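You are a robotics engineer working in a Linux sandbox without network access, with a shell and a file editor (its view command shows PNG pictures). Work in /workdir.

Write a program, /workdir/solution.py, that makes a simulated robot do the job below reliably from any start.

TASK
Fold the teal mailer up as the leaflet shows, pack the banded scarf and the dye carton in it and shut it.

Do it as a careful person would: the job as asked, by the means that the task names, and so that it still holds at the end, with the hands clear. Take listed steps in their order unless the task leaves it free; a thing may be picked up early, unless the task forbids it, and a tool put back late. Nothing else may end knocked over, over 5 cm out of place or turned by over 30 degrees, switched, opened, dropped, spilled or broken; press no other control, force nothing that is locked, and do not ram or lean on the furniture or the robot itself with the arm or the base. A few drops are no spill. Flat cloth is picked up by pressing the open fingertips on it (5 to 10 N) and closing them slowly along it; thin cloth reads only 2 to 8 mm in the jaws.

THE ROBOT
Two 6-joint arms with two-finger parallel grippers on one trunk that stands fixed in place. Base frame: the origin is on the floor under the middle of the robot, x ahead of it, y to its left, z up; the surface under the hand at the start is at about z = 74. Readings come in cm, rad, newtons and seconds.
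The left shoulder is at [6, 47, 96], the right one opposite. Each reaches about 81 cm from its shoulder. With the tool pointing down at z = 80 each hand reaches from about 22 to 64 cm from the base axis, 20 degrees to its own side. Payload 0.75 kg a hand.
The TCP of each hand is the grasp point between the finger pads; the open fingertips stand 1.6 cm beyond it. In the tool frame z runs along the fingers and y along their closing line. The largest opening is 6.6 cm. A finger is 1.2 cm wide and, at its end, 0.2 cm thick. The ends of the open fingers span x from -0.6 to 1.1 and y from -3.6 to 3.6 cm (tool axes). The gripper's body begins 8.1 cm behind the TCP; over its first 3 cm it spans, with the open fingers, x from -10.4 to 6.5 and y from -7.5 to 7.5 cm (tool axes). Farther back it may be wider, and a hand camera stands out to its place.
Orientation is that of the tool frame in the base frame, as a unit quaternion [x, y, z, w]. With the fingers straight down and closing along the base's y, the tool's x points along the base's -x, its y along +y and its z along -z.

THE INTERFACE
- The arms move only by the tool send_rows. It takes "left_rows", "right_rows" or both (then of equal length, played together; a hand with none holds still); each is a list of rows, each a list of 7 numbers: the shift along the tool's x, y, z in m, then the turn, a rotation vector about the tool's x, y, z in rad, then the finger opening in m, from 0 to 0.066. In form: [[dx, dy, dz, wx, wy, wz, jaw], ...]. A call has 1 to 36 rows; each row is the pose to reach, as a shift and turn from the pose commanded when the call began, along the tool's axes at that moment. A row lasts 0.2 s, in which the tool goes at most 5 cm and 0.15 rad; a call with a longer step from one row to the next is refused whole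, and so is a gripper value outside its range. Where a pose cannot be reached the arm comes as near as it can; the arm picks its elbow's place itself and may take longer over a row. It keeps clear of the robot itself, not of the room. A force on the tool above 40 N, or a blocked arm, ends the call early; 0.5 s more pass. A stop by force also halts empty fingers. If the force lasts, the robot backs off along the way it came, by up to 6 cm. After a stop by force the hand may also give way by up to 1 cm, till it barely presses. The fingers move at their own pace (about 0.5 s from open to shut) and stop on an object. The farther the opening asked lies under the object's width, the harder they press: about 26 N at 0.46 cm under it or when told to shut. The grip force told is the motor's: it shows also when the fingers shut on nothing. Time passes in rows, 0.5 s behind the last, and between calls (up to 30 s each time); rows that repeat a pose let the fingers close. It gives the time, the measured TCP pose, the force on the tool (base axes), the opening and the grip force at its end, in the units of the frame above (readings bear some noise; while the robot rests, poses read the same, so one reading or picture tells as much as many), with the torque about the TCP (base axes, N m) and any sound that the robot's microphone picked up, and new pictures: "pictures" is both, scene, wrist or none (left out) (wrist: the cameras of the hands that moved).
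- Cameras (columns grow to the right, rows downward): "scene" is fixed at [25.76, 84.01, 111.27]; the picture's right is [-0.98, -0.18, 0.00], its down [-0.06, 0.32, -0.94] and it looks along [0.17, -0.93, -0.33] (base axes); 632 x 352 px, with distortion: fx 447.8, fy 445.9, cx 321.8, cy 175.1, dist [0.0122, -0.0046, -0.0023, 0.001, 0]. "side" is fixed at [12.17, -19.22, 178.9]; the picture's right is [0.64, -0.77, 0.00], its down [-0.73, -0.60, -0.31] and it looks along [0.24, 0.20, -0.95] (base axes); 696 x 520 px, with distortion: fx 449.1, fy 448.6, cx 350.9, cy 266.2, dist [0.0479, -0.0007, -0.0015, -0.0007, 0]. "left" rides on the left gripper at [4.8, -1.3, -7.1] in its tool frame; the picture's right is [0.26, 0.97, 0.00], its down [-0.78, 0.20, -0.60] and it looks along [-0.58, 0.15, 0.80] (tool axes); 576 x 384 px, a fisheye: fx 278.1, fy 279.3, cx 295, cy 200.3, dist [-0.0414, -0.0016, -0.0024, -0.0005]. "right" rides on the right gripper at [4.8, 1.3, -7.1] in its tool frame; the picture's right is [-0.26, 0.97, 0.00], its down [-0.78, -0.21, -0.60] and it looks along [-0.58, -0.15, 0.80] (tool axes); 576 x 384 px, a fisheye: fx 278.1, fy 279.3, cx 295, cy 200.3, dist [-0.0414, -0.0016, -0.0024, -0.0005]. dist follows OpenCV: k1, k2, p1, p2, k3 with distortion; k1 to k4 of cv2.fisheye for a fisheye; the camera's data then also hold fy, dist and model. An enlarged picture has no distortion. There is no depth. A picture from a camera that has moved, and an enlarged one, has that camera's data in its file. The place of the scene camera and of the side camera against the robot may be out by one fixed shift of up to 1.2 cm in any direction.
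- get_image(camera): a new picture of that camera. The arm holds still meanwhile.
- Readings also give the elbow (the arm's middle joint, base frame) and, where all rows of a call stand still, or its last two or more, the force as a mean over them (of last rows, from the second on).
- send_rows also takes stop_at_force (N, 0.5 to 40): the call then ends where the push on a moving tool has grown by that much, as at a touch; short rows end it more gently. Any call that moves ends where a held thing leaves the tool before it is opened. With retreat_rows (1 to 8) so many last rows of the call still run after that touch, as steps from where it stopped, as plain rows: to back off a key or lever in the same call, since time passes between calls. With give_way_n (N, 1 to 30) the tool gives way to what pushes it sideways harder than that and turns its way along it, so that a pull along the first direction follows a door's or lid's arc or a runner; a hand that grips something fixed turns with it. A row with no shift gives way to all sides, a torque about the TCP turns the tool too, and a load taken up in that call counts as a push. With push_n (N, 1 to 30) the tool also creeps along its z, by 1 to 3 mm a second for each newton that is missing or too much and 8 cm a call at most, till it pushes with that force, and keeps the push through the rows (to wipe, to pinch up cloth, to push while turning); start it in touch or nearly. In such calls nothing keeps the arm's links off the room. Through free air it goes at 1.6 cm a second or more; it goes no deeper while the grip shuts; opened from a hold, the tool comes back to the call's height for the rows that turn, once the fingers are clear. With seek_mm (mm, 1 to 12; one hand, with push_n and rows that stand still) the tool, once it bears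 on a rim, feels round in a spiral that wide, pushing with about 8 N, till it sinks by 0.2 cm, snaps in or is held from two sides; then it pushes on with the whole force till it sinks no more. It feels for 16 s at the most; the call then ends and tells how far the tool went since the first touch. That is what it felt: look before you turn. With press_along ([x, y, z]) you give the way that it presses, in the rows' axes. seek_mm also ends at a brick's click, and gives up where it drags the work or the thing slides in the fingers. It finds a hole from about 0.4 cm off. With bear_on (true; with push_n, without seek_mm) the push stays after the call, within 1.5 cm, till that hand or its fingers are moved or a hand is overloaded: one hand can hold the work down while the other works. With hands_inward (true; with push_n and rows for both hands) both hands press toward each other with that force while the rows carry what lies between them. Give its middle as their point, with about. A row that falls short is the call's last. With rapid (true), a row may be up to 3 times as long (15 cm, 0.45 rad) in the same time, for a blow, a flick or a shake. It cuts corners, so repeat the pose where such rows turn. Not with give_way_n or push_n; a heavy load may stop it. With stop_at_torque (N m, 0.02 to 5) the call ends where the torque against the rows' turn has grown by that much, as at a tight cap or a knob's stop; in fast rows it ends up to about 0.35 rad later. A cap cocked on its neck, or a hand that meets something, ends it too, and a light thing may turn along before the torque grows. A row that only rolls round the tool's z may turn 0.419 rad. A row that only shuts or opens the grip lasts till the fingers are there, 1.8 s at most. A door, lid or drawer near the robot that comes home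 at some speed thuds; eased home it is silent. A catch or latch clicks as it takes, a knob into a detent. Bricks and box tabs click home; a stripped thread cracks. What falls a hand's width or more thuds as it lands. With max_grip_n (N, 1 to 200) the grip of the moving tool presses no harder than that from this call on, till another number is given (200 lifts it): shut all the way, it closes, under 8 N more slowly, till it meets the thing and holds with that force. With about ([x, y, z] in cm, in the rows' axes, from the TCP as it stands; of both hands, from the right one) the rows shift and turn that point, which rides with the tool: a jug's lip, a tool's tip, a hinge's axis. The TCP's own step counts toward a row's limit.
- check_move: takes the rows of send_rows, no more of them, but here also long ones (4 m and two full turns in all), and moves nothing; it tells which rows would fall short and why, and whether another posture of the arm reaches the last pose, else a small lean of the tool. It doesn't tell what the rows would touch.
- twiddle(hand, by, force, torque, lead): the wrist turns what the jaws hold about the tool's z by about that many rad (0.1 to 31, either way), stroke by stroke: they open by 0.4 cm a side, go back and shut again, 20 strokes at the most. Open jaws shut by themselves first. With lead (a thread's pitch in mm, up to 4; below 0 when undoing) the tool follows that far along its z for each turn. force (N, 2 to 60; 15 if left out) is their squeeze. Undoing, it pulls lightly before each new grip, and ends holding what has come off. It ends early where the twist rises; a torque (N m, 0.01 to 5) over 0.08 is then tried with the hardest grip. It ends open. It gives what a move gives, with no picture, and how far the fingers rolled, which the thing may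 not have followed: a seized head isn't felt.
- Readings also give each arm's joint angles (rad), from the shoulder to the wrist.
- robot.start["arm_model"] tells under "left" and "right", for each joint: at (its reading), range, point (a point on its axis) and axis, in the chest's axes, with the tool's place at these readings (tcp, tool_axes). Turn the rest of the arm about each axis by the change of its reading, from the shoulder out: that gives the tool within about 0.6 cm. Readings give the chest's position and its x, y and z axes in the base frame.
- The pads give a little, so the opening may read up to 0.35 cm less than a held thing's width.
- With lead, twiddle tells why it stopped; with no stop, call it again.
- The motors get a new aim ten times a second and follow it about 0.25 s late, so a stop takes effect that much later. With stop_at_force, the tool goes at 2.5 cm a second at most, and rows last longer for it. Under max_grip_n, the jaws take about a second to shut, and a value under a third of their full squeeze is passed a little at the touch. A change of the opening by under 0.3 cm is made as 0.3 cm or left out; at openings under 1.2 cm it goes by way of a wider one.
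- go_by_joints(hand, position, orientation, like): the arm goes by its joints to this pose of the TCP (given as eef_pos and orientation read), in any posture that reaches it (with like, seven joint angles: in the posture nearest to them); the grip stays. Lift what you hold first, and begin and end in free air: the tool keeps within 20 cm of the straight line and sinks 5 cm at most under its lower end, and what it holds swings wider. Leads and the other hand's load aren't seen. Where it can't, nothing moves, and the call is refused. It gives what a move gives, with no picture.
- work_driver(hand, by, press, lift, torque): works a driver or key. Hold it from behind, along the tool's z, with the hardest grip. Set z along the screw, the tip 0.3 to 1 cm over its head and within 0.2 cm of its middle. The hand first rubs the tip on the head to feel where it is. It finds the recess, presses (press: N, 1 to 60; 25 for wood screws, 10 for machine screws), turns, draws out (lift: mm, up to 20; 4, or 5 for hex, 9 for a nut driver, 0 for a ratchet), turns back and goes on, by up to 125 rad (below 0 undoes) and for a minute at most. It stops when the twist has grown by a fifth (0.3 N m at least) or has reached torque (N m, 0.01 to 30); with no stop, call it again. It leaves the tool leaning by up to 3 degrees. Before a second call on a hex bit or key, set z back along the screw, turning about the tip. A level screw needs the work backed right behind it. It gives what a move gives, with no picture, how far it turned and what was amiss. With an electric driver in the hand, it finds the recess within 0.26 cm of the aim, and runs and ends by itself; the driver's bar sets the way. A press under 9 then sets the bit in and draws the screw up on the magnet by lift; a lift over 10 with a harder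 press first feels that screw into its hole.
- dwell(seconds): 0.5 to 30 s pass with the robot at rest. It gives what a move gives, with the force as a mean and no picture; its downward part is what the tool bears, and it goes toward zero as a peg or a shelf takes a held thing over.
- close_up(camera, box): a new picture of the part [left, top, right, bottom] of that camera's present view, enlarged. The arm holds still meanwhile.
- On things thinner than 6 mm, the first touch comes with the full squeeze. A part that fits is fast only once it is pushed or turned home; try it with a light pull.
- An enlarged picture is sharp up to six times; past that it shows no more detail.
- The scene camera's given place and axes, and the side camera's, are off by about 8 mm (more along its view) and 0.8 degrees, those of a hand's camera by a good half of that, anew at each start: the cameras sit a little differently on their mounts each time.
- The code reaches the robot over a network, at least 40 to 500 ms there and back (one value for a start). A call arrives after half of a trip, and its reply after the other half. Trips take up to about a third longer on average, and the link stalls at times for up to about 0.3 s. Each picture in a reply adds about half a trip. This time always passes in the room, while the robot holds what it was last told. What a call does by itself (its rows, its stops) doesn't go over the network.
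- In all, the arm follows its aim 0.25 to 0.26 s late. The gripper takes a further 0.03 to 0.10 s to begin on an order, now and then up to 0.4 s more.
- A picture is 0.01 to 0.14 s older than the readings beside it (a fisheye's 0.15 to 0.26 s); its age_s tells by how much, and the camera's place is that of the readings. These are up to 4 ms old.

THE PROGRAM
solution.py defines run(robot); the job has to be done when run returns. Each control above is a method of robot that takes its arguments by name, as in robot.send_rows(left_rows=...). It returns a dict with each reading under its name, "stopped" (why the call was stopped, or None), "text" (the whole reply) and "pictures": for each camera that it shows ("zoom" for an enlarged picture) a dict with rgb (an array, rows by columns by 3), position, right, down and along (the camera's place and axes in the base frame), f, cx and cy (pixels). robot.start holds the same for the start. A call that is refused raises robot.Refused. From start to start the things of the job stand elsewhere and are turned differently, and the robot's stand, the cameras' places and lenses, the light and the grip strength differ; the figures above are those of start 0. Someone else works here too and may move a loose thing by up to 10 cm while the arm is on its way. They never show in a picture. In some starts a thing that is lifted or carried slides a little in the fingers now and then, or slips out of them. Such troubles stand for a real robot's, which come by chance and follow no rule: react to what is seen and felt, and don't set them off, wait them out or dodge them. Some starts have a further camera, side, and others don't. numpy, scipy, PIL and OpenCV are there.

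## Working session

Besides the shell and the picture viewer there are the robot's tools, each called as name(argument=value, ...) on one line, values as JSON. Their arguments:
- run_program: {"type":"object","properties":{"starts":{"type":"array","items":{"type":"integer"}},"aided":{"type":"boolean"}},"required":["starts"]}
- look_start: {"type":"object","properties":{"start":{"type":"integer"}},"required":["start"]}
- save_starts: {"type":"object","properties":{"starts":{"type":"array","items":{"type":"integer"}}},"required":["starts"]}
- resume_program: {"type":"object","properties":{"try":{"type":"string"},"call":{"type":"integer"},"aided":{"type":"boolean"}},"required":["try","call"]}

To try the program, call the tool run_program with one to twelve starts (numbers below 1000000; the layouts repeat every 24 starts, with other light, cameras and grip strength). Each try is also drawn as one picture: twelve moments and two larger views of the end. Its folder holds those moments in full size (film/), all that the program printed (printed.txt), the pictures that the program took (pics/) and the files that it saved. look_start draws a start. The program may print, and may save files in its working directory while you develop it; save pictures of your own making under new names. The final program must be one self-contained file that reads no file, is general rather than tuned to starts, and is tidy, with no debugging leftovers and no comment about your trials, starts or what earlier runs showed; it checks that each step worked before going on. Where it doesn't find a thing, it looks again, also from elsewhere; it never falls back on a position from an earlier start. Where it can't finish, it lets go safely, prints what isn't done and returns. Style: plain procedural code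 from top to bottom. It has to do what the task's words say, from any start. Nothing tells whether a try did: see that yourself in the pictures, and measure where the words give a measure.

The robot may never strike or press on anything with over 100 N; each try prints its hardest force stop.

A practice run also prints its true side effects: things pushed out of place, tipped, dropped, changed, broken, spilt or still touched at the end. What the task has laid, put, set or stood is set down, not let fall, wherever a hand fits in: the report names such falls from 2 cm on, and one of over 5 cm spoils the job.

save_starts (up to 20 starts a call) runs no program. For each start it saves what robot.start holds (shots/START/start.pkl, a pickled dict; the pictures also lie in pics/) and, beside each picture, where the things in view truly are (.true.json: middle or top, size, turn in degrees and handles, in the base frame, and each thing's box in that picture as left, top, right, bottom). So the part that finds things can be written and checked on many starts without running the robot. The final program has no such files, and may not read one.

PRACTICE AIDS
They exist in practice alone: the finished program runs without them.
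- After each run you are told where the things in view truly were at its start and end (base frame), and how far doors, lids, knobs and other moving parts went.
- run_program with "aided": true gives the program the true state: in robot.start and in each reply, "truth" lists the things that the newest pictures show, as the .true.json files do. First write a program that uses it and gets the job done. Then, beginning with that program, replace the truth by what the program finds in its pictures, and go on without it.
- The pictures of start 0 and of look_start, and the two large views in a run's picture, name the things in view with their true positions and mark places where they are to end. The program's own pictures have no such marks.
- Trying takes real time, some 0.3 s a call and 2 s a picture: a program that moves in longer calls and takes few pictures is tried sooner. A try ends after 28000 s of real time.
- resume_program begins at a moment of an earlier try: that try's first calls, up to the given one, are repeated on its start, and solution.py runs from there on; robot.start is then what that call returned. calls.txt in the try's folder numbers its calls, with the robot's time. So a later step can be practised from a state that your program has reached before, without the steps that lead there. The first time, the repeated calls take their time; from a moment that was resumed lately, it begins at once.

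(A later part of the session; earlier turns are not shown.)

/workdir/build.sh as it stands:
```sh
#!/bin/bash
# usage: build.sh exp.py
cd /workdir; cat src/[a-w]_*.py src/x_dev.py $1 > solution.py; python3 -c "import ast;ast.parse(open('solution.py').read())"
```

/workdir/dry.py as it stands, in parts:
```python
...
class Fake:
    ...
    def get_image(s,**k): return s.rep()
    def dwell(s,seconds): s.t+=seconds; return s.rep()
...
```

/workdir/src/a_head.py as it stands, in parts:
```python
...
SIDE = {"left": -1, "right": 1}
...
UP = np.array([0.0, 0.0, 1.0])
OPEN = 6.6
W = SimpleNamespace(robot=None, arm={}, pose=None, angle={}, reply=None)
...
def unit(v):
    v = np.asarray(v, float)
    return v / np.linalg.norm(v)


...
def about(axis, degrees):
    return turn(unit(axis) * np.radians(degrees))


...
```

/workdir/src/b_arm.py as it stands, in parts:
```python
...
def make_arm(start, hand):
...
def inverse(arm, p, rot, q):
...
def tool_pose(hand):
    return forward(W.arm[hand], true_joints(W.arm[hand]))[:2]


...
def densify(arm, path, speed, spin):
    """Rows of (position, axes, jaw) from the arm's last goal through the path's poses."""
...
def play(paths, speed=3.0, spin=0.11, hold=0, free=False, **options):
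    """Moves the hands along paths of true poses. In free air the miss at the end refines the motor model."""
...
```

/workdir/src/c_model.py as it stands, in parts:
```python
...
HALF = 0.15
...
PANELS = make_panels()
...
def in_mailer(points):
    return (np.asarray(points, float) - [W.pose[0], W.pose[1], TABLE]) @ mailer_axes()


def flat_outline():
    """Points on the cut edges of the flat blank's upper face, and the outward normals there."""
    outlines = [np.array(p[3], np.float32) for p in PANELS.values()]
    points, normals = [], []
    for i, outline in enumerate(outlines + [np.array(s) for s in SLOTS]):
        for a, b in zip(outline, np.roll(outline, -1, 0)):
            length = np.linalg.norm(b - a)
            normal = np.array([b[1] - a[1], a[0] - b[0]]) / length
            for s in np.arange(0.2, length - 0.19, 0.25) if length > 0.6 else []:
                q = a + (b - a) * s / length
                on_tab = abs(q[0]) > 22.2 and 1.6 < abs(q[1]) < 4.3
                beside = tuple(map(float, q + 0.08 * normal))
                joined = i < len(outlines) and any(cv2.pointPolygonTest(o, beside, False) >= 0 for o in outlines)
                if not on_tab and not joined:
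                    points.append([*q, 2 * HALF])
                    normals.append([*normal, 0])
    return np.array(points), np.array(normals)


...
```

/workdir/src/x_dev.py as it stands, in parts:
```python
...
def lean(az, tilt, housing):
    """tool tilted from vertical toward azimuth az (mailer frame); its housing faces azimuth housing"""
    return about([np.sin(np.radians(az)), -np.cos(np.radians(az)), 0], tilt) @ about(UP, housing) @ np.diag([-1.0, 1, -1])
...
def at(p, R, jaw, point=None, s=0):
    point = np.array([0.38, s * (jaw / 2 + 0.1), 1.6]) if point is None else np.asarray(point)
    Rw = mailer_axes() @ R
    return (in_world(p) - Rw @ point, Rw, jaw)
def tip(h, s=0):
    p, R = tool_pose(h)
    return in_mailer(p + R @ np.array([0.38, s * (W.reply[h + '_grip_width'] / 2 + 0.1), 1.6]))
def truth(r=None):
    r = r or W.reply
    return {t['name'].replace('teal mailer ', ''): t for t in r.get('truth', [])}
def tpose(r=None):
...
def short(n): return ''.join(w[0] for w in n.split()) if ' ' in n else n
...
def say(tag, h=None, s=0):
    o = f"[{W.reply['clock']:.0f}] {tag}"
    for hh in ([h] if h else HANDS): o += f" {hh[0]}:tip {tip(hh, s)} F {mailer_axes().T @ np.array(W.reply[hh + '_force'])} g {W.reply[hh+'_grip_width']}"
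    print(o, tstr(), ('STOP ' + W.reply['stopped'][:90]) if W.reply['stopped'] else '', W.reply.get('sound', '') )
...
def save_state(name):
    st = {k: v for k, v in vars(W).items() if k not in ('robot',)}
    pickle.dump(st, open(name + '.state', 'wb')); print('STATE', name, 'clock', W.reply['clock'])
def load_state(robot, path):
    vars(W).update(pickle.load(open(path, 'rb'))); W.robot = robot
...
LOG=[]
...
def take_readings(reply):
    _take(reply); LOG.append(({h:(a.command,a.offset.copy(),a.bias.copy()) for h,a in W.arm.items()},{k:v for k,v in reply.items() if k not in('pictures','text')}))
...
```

View /workdir/pics/grip.png

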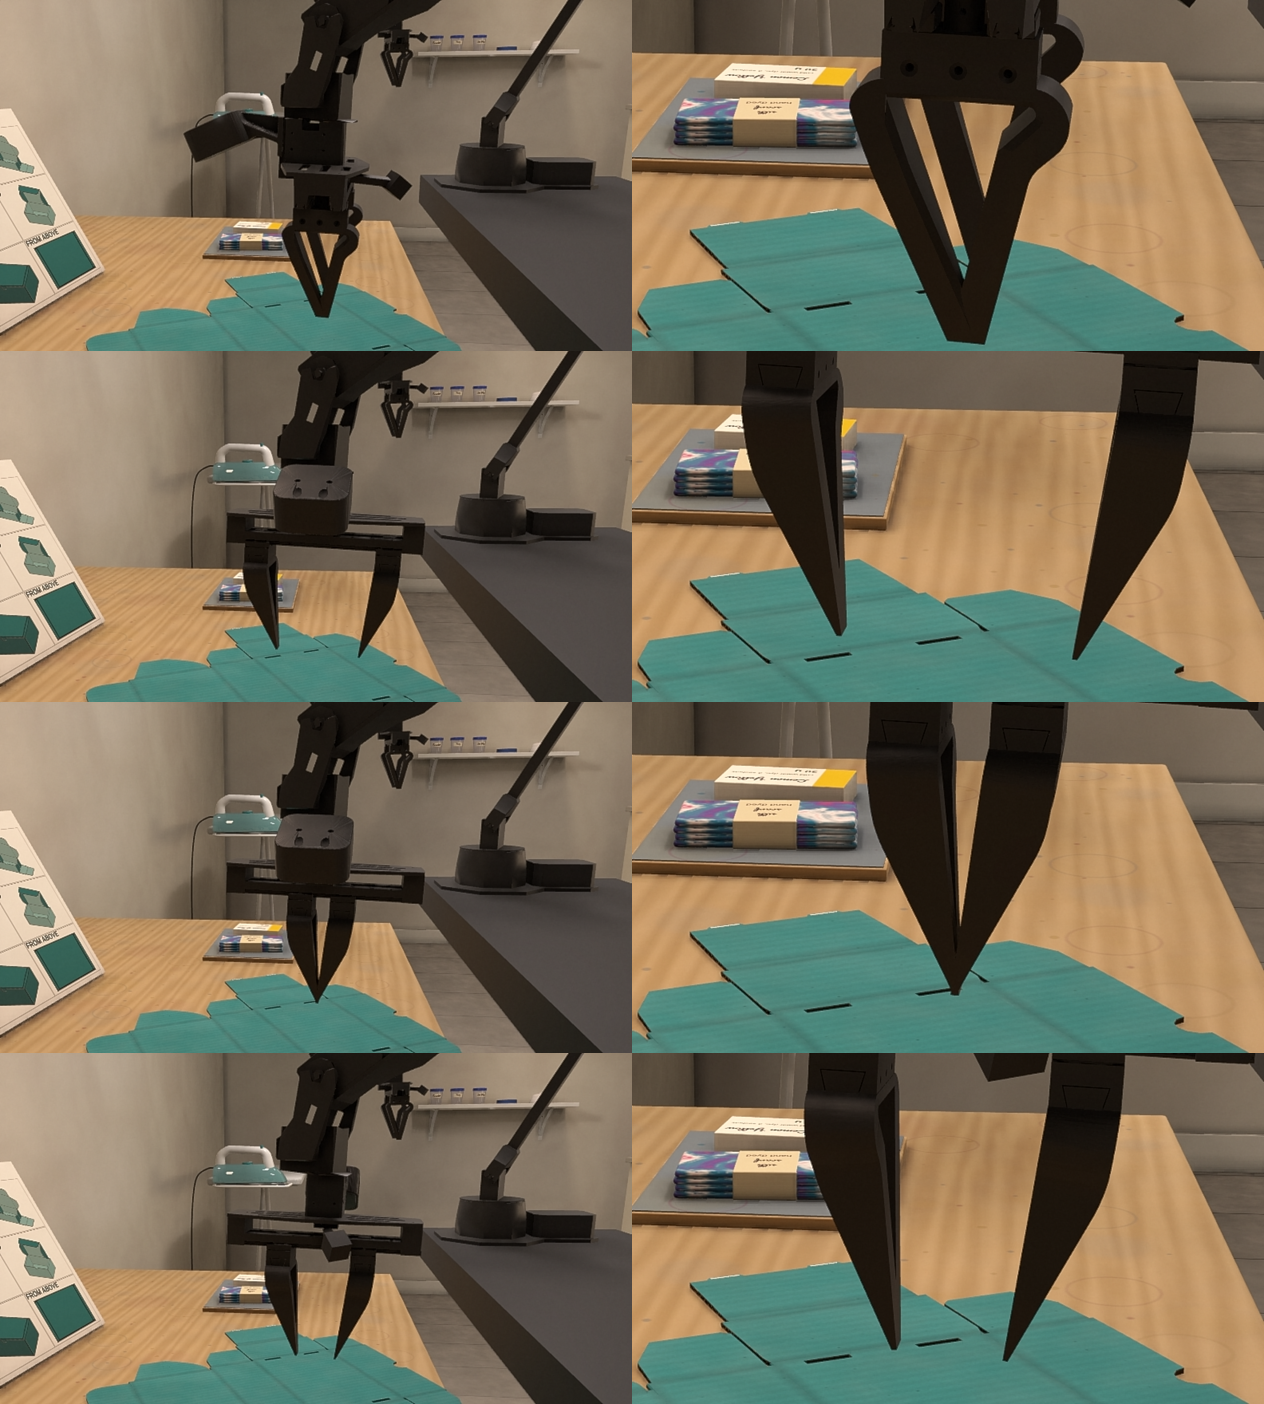

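View /workdir/runs/016_start7/film.png

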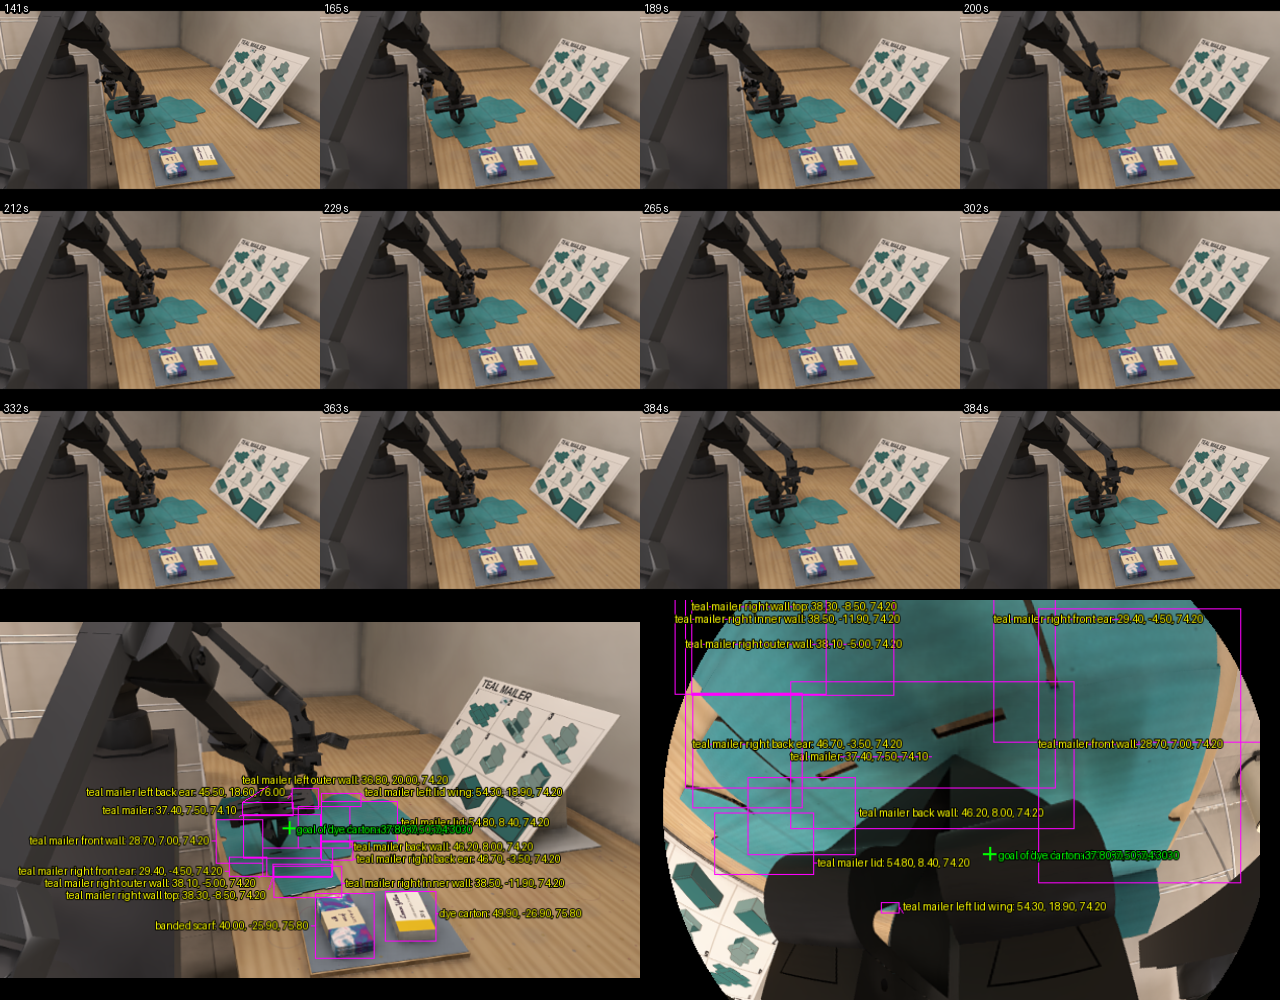

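```bash
cd /workdir && python3 - <<'E'
s=open('src/c_model.py').read()
add='''

def panel_frames(angle):
    """For each panel, the turn and shift that take it from the flat blank to its place at these crease angles."""
    frames = {}
    for name, (parent, point, direction, _) in PANELS.items():
        rot, shift = frames.get(parent, (np.eye(3), np.zeros(3)))
        if parent and angle.get(name, 0):
            step, pivot = about([*direction, 0], angle[name]), np.array([*point, HALF])
            rot, shift = rot @ step, shift + rot @ (pivot - step @ pivot)
        frames[name] = rot, shift
    return frames


def on_panel(name, point, angle):
    rot, shift = panel_frames(angle)[name]
    return rot @ point + shift
'''
s=s.replace('\n\ndef flat_outline():',add+'\n\ndef flat_outline():')
open('src/c_model.py','w').write(s)
E
cat > chk.py <<'E'
"""offline clearance + IK checker"""
import numpy as np, cv2, pickle, types, glob
from scipy.spatial import cKDTree
def load(extra=''):
    S=types.ModuleType('S'); exec(''.join(open(f).read() for f in sorted(glob.glob('/workdir/src/*.py')))+extra,S.__dict__); return S
def loft(secs,step=0.45):
    P=[]
    for (z0,*a),(z1,*b) in zip(secs,secs[1:]):
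        for t in np.linspace(0,1,int(abs(z1-z0)/step)+2):
            x0,x1,y0,y1=np.array(a)*(1-t)+np.array(b)*t; z=z0+(z1-z0)*t
            xs=np.linspace(x0,x1,int((x1-x0)/step)+2); ys=np.linspace(y0,y1,int((y1-y0)/step)+2)
            P+=[(x,y,z) for i,x in enumerate(xs) for j,y in enumerate(ys) if t in(0,1) or i in(0,len(xs)-1) or j in(0,len(ys)-1)]
    return np.array(P)
FING=loft([(1.6,-0.11,0.87,0,0.21),(-2.3,-1.5,1.66,0.38,1.87),(-3.6,-2.0,2.9,0.5,2.3),(-4.9,-2.5,2.9,0.6,2.4),(-5.4,-1.9,2.0,0.65,2.3),(-8.1,-1.9,2.0,0.9,2.2)],0.35)
BODY={'rail':loft([(-8.1,-2.4,3.2,-7.3,7.3),(-10,-2.4,3.2,-7.3,7.3)],0.6),'motor':loft([(-10,-2.8,2.5,-2.2,2.2),(-21,-2.8,2.5,-2.5,2.5)],0.8),
 'housing':loft([(-9.0,-10.2,-7,-2.6,2.6),(-11,-10.4,-4.5,-2.6,2.6),(-13.5,-7,-2.8,-2.6,2.6)],0.7),'cam':loft([(-6.4,4.6,6.5,-2.3,2.3),(-8.6,3.2,6.5,-2.3,2.3)],0.6)}
def parts(p,R,jaw):
    d={k:v@R.T+p for k,v in BODY.items()}
    for s in (1,-1): d['f+' if s>0 else 'f-']=((FING+[0,jaw/2,0])*[1,s,1])@R.T+p
    return d
_SDF={}
def sdf(S,name):
    if name not in _SDF:
        m=np.zeros((1000,1000),'u1'); cv2.fillPoly(m,[np.round((np.array(S.PANELS[name][3])+50)*10).astype('i4')],1)
        _SDF[name]=(cv2.distanceTransform(1-m,cv2.DIST_L2,0)-cv2.distanceTransform(m,cv2.DIST_L2,0))/10
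    return _SDF[name]
def panel_dist(S,pts,name,fr):
    R,t=fr[name]; q=(pts-t)@R; ij=np.clip(np.round((q[:,:2]+50)*10).astype(int),0,999); d=sdf(S,name)[ij[:,1],ij[:,0]]; h=np.abs(q[:,2]-0.15)-0.15
    return np.where((d<0)&(h<0),np.maximum(d,h),np.hypot(np.maximum(d,0),np.maximum(h,0))).min()
def report(S,pose,angle,other=None,lim=0.8,flim=0.25):
    P=parts(*pose); fr=S.panel_frames(angle); out=[]
    for k,v in P.items():
        m=S.in_mailer(v); L=flim if k[0]=='f' else lim
        if m[:,2].min()<L and k[0]!='f': out.append(f'{k}/table {m[:,2].min():.1f}')
        b=np.hypot(np.maximum(v[:,0]-18,0),np.maximum(v[:,2]-83,0)).min()
        if b<2.5: out.append(f'{k}/bench {b:.1f}')
        for n in S.PANELS:
            d=panel_dist(S,m,n,fr)
            if d<L: out.append(f'{k}/{S.short(n)} {d:.1f}')
    if other is not None:
        d=cKDTree(np.vstack(list(parts(*other).values()))).query(np.vstack(list(P.values()))[::3])[0].min()
        if d<4: out.append(f'HAND {d:.1f}')
    return ', '.join(out)
def draw(S,poses,angle,views=((0,89),(200,25),(-90,0),(180,0)),sc=7,size=(330,260),centre=(0,3,5)):
    fr=S.panel_frames(angle); ims=[]
    for az,el in views:
        az,el=np.radians([az if el<89 else -90,el]); e=np.array([np.cos(az)*np.cos(el),np.sin(az)*np.cos(el),np.sin(el)]); r=S.unit(np.cross([0,0,1],e)); u=np.cross(e,r)
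        pr=lambda X:np.round(np.c_[size[0]/2+sc*(X-centre)@r,size[1]/2-sc*(X-centre)@u]).astype('i4')
        im=np.full((size[1],size[0],3),255,'u1')
        for pose in poses:
            for k,v in parts(*pose).items(): cv2.polylines(im,[cv2.convexHull(pr(S.in_mailer(v)))],True,(0,0,200) if k[0]=='f' else (90,90,90))
        for n,(R,t) in fr.items():
            o=np.array(S.PANELS[n][3]); cv2.polylines(im,[pr(np.c_[o,np.full(len(o),0.15)]@R.T+t)],True,(150,130,0))
        ims.append(im)
    return np.hstack(ims)
def setup(S,start=7,pose=(34,17,-90)):
    st=pickle.load(open(f'/workdir/shots/{start}/start.pkl','rb'))
    for h in S.HANDS: S.W.arm[h]=S.make_arm(st,h); S.W.arm[h].q=S.inverse(S.W.arm[h],np.array([36,-S.SIDE[h]*22,96.]),np.diag([-1.,1,-1]),S.W.arm[h].q)[0]; S.W.arm[h].goal=S.tool_pose(h)
    S.W.pose=np.array([pose[0],pose[1],np.radians(pose[2])])
def walk(S,h,items,other=None,quiet=False):
    arm=S.W.arm[h]
    for tag,pose,angle in items:
        m5=9;dq=0;em=0
        for p,R,j in S.densify(arm,[pose],2,0.1):
            q,e=S.inverse(arm,p,R,arm.q); dq=max(dq,abs(q-arm.q).max()); m5=min(m5,abs(q[4])); arm.q=q; em=max(em,e)
        arm.goal=pose[:2]; arm.jaw=pose[2]
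        print(f'{h[0]} {tag:8s}',np.degrees(q).round().astype(int),f'q5>{np.degrees(m5):.0f} dq {np.degrees(dq):.0f}',f'MISS {em:.1f}' if em>0.05 else '',report(S,pose,angle,other))
E
python3 - <<'E'
from chk import *
S=load(); setup(S); print(np.degrees(S.W.arm['left'].range).round().tolist(), np.degrees(S.W.arm['left'].q))
E
```

```text
[[-175.0, 175.0], [-104.0, 70.0], [2.0, 178.0], [-175.0, 175.0], [-105.0, 126.0], [-175.0, 175.0]] [39.81  8.61 98.44  0.03 72.98 39.75]
```

```bash
cd /workdir && cat > d1.py <<'E'
from chk import *
S=load(); A=S.about; X=np.array([1.,0,0])
def page(phi,x,r,dive,yaw,lag,jaw,gap=0):
    R=A(X,phi)@A(S.UP,-yaw)@S.lean(0,90-dive,90); R=R@A((0,0,1),-lag)
    p=np.array([x,5.65,0.15])+A(X,phi)@np.array([0,r,-0.25-gap])
    return S.at(p,R,jaw,s=1)
for pose in ((34,17,-90),(34,8,-90),(36,14,-75)):
    setup(S,7,pose); print(pose)
    H=S.at((14,0,0.3),S.lean(150,20,150),4.0)
    walk(S,'right',[('hold',H,{})])
    it=[('lift',S.at((-13.6,17.8,0),S.lean(0,20,90),6.0,s=1),{})]
    for phi,x,r,dive,yaw,lag,jaw,w in ((0,-8.8,12,33,0,0,6.6,30),(10,-7.3,11.5,25,5,0,6.6,22),(25,-7,10,10,10,0,6.6,20),(45,-7,8.5,0,15,0,6.6,18),(70,-7,7,-8,15,0,6.6,18),(90,-7,6.2,-12,15,5,6.6,18),(120,-7,5.5,-25,15,25,6.6,18),(145,-7,5.3,-32,15,40,6.6,18)):
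        it.append((str(phi),page(phi,x,r,dive,yaw,lag,jaw),{'back':phi,'left wing':w}))
    walk(S,'left',it,H)
cv2.imwrite('pics/t.png',np.vstack([draw(S,[p,H],a) for t,p,a in it[1::2]+it[-1:]]))
E
python3 d1.py
```

```text
(34, 17, -90)
r hold     [61 47 79 -1 34  1] q5>34 dq 3  f+/ro -0.1, f-/ro -0.1, f-/rt 0.1
l lift     [14 42 87 26 49 -3] q5>49 dq 3  f+/lw -0.0
l 0        [  6  49  90  71  62 -42] q5>49 dq 7  
l 10       [  6  48  93  77  67 -58] q5>63 dq 6  f+/lid -0.1, f+/lw -0.1
l 25       [  4  49  97  81  80 -80] q5>70 dq 6  f+/lid -0.1, f+/lw -0.1
l 45       [   3   47  102   78   85 -103] q5>81 dq 6  f+/lid 0.0, f+/lw 0.1
l 70       [   3   44  111   76   84 -132] q5>84 dq 6  f+/back 0.2, f+/lid 0.0
l 90       [   3   41  117   76   80 -150] q5>80 dq 6  f+/back -0.0, f+/lid 0.0
l 120      [   6   37  123   72   71 -157] q5>71 dq 3  f+/back -0.1
l 145      [   9   32  132   80   57 -169] q5>57 dq 5  f+/back -0.1, f-/lw -0.1
(34, 8, -90)
r hold     [ 55  36 102   4  23  -9] q5>23 dq 6  f+/ro -0.1, f-/ro -0.1, f-/rt 0.1
l lift     [24 47 78 24 50 10] q5>50 dq 4  f+/lw -0.0
l 0        [ 17  52  84  76  56 -36] q5>48 dq 8  
l 10       [ 17  50  88  84  60 -54] q5>57 dq 6  f+/lid -0.1, f+/lw -0.1
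l 25       [ 15  51  92  90  73 -77] q5>63 dq 7  f+/lid -0.1, f+/lw -0.1
l 45       [ 15  48  98  88  79 -99] q5>75 dq 6  f+/lid 0.0, f+/lw 0.1
l 70       [  16   45  107   88   79 -129] q5>79 dq 6  f+/back 0.2, f+/lid 0.0
l 90       [  18   43  114   89   74 -147] q5>74 dq 6  f+/back -0.0, f+/lid 0.0
l 120      [  20   38  118   84   66 -152] q5>66 dq 3  f+/back -0.1
l 145      [  26   34  126   93   52 -164] q5>52 dq 5  f+/back -0.1, f-/lw -0.1
(36, 14, -75)
r hold     [ 52  49  74  12  39 -31] q5>39 dq 6  f+/ro -0.1, f-/ro -0.1, f-/rt 0.1
l lift     [14 37 97 28 39  8] q5>39 dq 4  f+/lw -0.0
l 0        [  6  43 104  87  52 -50] q5>38 dq 10  
l 10       [  6  43 107  94  58 -67] q5>54 dq 6  f+/lid -0.1, f+/lw -0.1
l 25       [  4  44 111  97  72 -90] q5>61 dq 6  f+/lid -0.1, f+/lw -0.1
l 45       [   4   42  115   94   77 -111] q5>73 dq 5  f+/lid -0.0, f+/lw 0.1
l 70       [   6   40  123   94   77 -141] q5>77 dq 6  f+/back 0.2, f+/lid 0.0
l 90       [   8   38  129   97   73 -159] q5>73 dq 6  f+/back -0.0, f+/lid 0.0
l 120      [  12   34  133   95   64 -163] q5>64 dq 3  f+/back -0.1
l 145      [  19   30  139  109   52 -173] q5>52 dq 6 MISS 1.1 f+/back -0.1, f-/lw -0.1
```

View /workdir/pics/t.png

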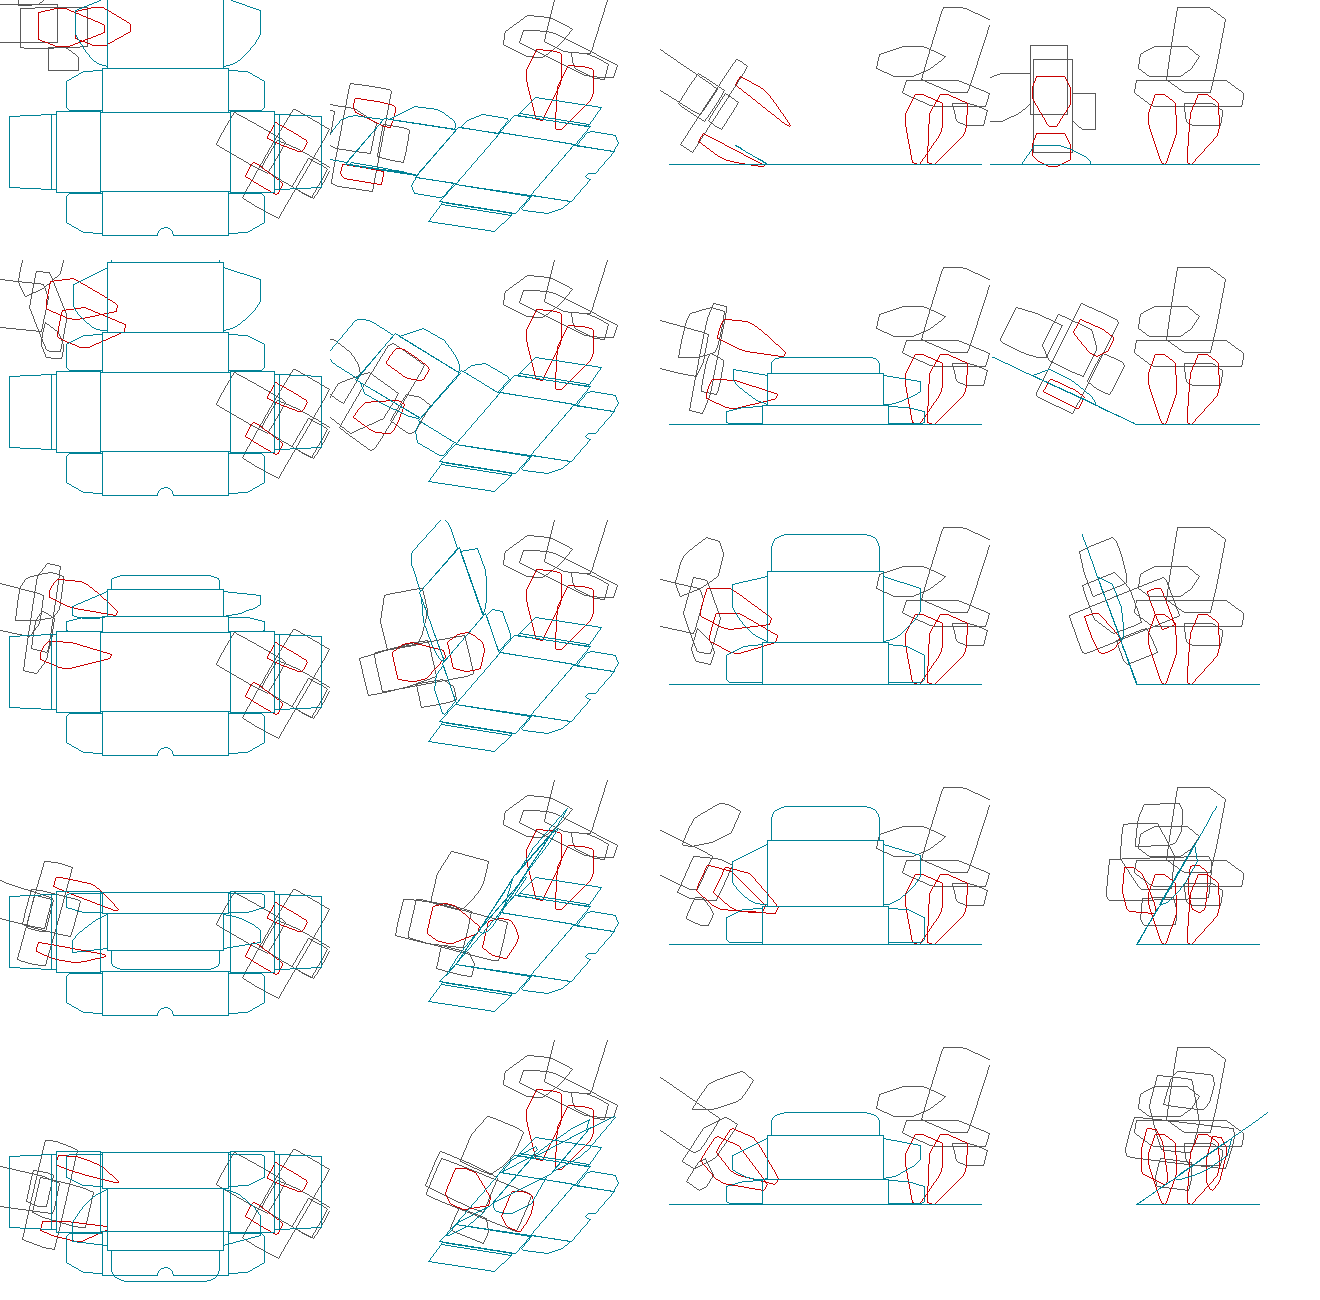

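```bash
cd /workdir && cat >> src/x_dev.py <<'E'
X_=np.array([1.,0,0])
def look(tag,h='left',s=1,upd=True,cams=None):
    tr=[]
    for c in cams or [h]: tr+=W.robot.get_image(camera=c).get('truth',[])
    W.reply=dict(W.reply,truth=tr); say(tag+f" gf {W.reply[h+'_finger_force']}",h,s)
    if upd and 'teal mailer' in truth():
        p=tpose(); p[2]=W.pose[2]+(p[2]-W.pose[2]+np.pi/2)%np.pi-np.pi/2; W.pose[:]=p
def page(phi,x,r,dive,yaw,lag,jaw,gap=0):
    R=about(X_,phi)@about(UP,-yaw)@lean(0,90-dive,90)@about(UP,-lag)
    return at(np.array([x,5.65,0.15])+about(X_,phi)@np.array([0,r,-0.25-gap]),R,jaw,s=1)
def hold(h,xy,R,jaw=OPEN,over=0.5):
    play({h:[at((*xy,3),R,jaw)]},free=True); play({h:[at((*xy,0.9),R,jaw)]},free=True,speed=1)
    play({h:[at((*xy,0.3-over),R,jaw)]},speed=0.4); say('hold',h,1); print('     other tip',tip(h,-1))
E
cat > exp/e8.py <<'E'
def run(robot):
  try:
    load_state(robot,'/workdir/runs/009_start7/cal.state'); take_readings(robot.start)
    h='left'; Y=17.8; L=lean(0,12,90)
    play({h:[at((-14,Y,4),L,OPEN,s=1)]},free=True)
    hold('right',(19.5,0),lean(160,18,160)); look('held')
    def arc(a,r): return (-8.22-r*np.cos(np.radians(a)),Y,0.02+r*np.sin(np.radians(a)))
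    play({h:[at(arc(0,5.8)+UP,L,OPEN,s=1)]},free=True,speed=1.5)
    play({h:[at(arc(0,5.8)-0.15*UP,L,OPEN,s=1)]},speed=0.4); say('down',h,1)
    def sq(p): return (*at(p,L,5.7,s=1)[:2],4.3)
    play({h:[sq(arc(0,5.4)-0.05*UP)]},hold=3,max_grip_n=6); say(f"closed {W.reply['left_finger_force']}",h,1)
    play({h:[sq(arc(a,5.35)) for a in range(5,41,5)]},speed=0.6); look('lifted',upd=False)
    play({h:[at(arc(35,7),L,OPEN,s=1)]},max_grip_n=200); look('released')
    save_state('a')
    play({h:[page(0,-15,12,33,0,0,OPEN,-0.8)]},free=True); 
    play({h:[page(0,-12,12,33,0,0,OPEN,-0.45),page(0,-8.8,12,33,0,0,OPEN,-0.45)]},speed=1); look('root',upd=False)
    P=[(10,-7.3,11.5,25,5,0),(25,-7,10,10,10,0),(45,-7,8.5,0,15,0),(70,-7,7,-8,15,5),(90,-7,6.2,-12,15,15),(120,-7,5.5,-25,15,35),(145,-7,5.3,-35,15,50)]
    for k,p in enumerate(P):
        play({h:[page(*p,OPEN)]},speed=1.5); look(str(p[0]),upd=False,cams=['scene'])
    robot.dwell(seconds=3)
    play({h:[page(*p,OPEN) for p in P[:3:-1]]+[page(85,-7,6.2,-5,15,10,OPEN,3)]},speed=1.5); look('back',upd=False,cams=['scene'])
    play({h:[page(85,-17,9,-5,15,10,OPEN,3)]},speed=2); look('out',cams=['left','scene'])
    save_state('end')
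  finally: pickle.dump((robot.start,LOG),open('log.pkl','wb'))
E
./build.sh exp/e8.py
```

```text
(no output)
```

resume_program(try="009_start7", call=9, aided=true)

```text
start 7: the program ran to its end; ended at 69 s after 35 calls; force stops 0; side effects: order box right inner is still touched; picture: runs/017_start7/film.png
truly, at the start (base frame, cm): teal mailer middle [35.8, 9.8, 74.1], turned -86.0 degrees; banded scarf middle [40.0, -25.9, 75.8], turned 88.0 degrees; teal mailer inside top [36.2, 9.9, 74.3], turned -86.0 degrees; dye carton middle [49.9, -26.9, 75.8], turned 79.0 degrees; teal mailer left outer wall middle [34.9, 22.3, 74.1], turned to -0.0 degrees (shut 90.0, open 0.0); teal mailer left back ear middle [43.6, 21.9, 74.1], turned to 0.0 degrees (shut 90.0, open 0.0); teal mailer back wall middle [44.6, 10.5, 74.1], turned to -0.0 degrees (shut 90.0, open 0.0); teal mailer left wall top middle [34.6, 25.8, 74.1], turned to 0.0 degrees (shut 90.0, open 0.0); teal mailer left front ear middle [26.3, 20.6, 74.1], turned to -0.0 degrees (shut 90.0, open 0.0); teal mailer front wall middle [27.1, 9.2, 74.1], turned to 0.0 degrees (shut 90.0, open 0.0); teal mailer left inner wall middle [34.4, 29.2, 74.1], turned to 0.0 degrees (shut 90.0, open 0.0); teal mailer left lid wing middle [52.5, 21.6, 74.1], turned to 0.0 degrees (shut 90.0, open 0.0); teal mailer lid middle [53.2, 11.1, 74.1], turned to -0.0 degrees (shut 90.0, open 0.0); goods board middle [45.0, -26.4, 74.4], turned 84.0 degrees; teal mailer right back ear middle [45.3, -1.0, 74.1], turned to 0.0 degrees (shut 90.0, open 0.0); teal mailer right outer wall middle [36.7, -2.6, 74.1], turned to -0.0 degrees (shut 90.0, open 0.0)
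truly, at the end (base frame, cm): teal mailer middle [36.4, 10.1, 74.2], turned -87.0 degrees; banded scarf middle [40.0, -25.9, 75.8], turned 88.0 degrees; teal mailer inside top [36.8, 10.1, 74.3], turned -87.0 degrees; dye carton middle [49.9, -26.9, 75.8], turned 79.0 degrees; teal mailer right inner wall middle [37.4, -9.3, 74.1], turned to 0.4 degrees (shut 90.0, open 0.0); teal mailer right wall top middle [37.2, -5.9, 74.1], turned to -0.4 degrees (shut 90.0, open 0.0); teal mailer right outer wall middle [37.0, -2.4, 74.2], turned to -0.0 degrees (shut 90.0, open 0.0); teal mailer right back ear middle [45.6, -0.9, 74.2], turned to -0.0 degrees (shut 90.0, open 0.0); teal mailer right front ear middle [28.3, -1.9, 74.2], turned to 0.0 degrees (shut 90.0, open 0.0); teal mailer left inner wall middle [35.3, 29.5, 74.2], turned to -0.0 degrees (shut 90.0, open 0.0); teal mailer left wall top middle [35.5, 26.1, 74.2], turned to -0.0 degrees (shut 90.0, open 0.0); teal mailer left back ear middle [44.4, 22.1, 74.2], turned to 0.0 degrees (shut 90.0, open 0.0); teal mailer left outer wall middle [35.7, 22.6, 74.2], turned to 0.0 degrees (shut 90.0, open 0.0); teal mailer left lid wing middle [53.2, 21.6, 74.2], turned to 0.0 degrees (shut 90.0, open 0.0); goods board middle [45.0, -26.4, 74.4], turned 84.0 degrees; teal mailer left front ear middle [27.1, 21.1, 74.2], turned to 0.0 degrees (shut 90.0, open 0.0)
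truly, parts that move: teal mailer left outer wall turns from 90 (shut) to 0 (open) degrees: -0 at the start, -0 to -0 on the way, 0 at the end; teal mailer left back ear turns from 90 (shut) to 0 (open) degrees: 0 at the start, 0 to 0 on the way, 0 at the end; teal mailer back wall turns from 90 (shut) to 0 (open) degrees: -0 at the start, -0.1 to -0 on the way, -0 at the end; teal mailer left wall top turns from 90 (shut) to 0 (open) degrees: 0 at the start, 0 to 0 on the way, -0 at the end; teal mailer left front ear turns from 90 (shut) to 0 (open) degrees: -0 at the start, -0 to -0 on the way, 0 at the end; teal mailer front wall turns from 90 (shut) to 0 (open) degrees: 0 at the start, 0 to 0 on the way, 0 at the end; teal mailer left inner wall turns from 90 (shut) to 0 (open) degrees: 0 at the start, 0 to 0 on the way, -0 at the end; teal mailer left lid wing turns from 90 (shut) to 0 (open) degrees: 0 at the start, -0.3 to 0 on the way, 0 at the end
[35] hold r:tip [18.2  -3.    0.49] F [ 8.27 -8.75 11.9 ] g 6.6  | M [-0.09  0.11  0.2 ] yaw -0 tilt 0  
     other tip [20.53  3.38  0.52]
[35] held gf 0.2 l:tip [-14.18  17.77   3.59] F [-6.02 -8.07  1.9 ] g 6.6  | M [-0.09  0.11  0.2 ] yaw -0 tilt 0  
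[38] down l:tip [-14.05  17.85   0.41] F [-0.78  1.56 17.1 ] g 6.6  | M [-0.1   0.01  0.2 ] yaw -0 tilt 0  
[39] closed 2.0 l:tip [-13.55  18.1    0.57] F [-5.12 -0.12 11.8 ] g 4.96  | M [-0.08  0.21  0.2 ] yaw -0 tilt 0  
[42] lifted gf 0.1 l:tip [-11.8   17.67   3.01] F [-1.07 -0.92 -6.3 ] g 4.43  | M [-0.08  0.21  0.2 ] yaw -0 tilt 0  
[43] released gf 0.1 l:tip [-14.15  17.62   3.51] F [ 7.85 12.35 -4.9 ] g 6.6  | M [-0.08  0.21  0.2 ] yaw -0 tilt 0  
STATE a clock 43.3
[48] root gf 0.1 l:tip [-8.86 17.81  0.57] F [-5.83 -9.54  6.1 ] g 6.6  | M [0.01 0.2  0.2 ] yaw -1 tilt 0  
[50] 10 gf 0.1 l:tip [-7.3  16.92  1.48] F [ 4.08 10.36 -9.  ] g 6.6  | M [-0.09  0.21  0.2 ] yaw -1 tilt 0  
[52] 25 gf 0.0 l:tip [-7.01 15.07  4.06] F [1.85 2.29 2.7 ] g 6.6  | M [-0.09  0.21  0.2 ] yaw -1 tilt 0  
[53] 45 gf 0.0 l:tip [-7.01 12.03  5.7 ] F [ 2.17 10.28 -8.  ] g 6.6  | M [-0.09  0.21  0.2 ] yaw -1 tilt 0  
[55] 70 gf 0.1 l:tip [-6.94  8.37  6.64] F [ 1.41  7.93 -8.1 ] g 6.6  | M [-0.09  0.21  0.2 ] yaw -1 tilt 0  
[57] 90 gf 0.0 l:tip [-6.87  5.95  6.47] F [ 2.07  8.78 -8.8 ] g 6.6  | M [-0.09  0.21  0.2 ] yaw -1 tilt 0  
[58] 120 gf 0.0 l:tip [-6.93  3.33  5.25] F [ 3.    7.72 -8.  ] g 6.6  | M [-0.09  0.21  0.2 ] yaw -1 tilt 0  
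[60] 145 gf 0.1 l:tip [-6.76  1.66  3.74] F [ 3.    7.72 -7.9 ] g 6.6  | M [-0.09  0.21  0.2 ] yaw -1 tilt 0  
[66] back gf 0.0 l:tip [-7.03  9.6   5.96] F [-2.47 -7.16  6.9 ] g 6.6  | M [-0.08  0.31  0.2 ] yaw -1 tilt 0  
[68] out gf 0.0 l:tip [-16.87   9.8    8.92] F [ 1.89  7.49 -8.1 ] g 6.6  | M [-0.08  0.31  0.2 ] yaw -1 tilt 0  
STATE end clock 68.5
```

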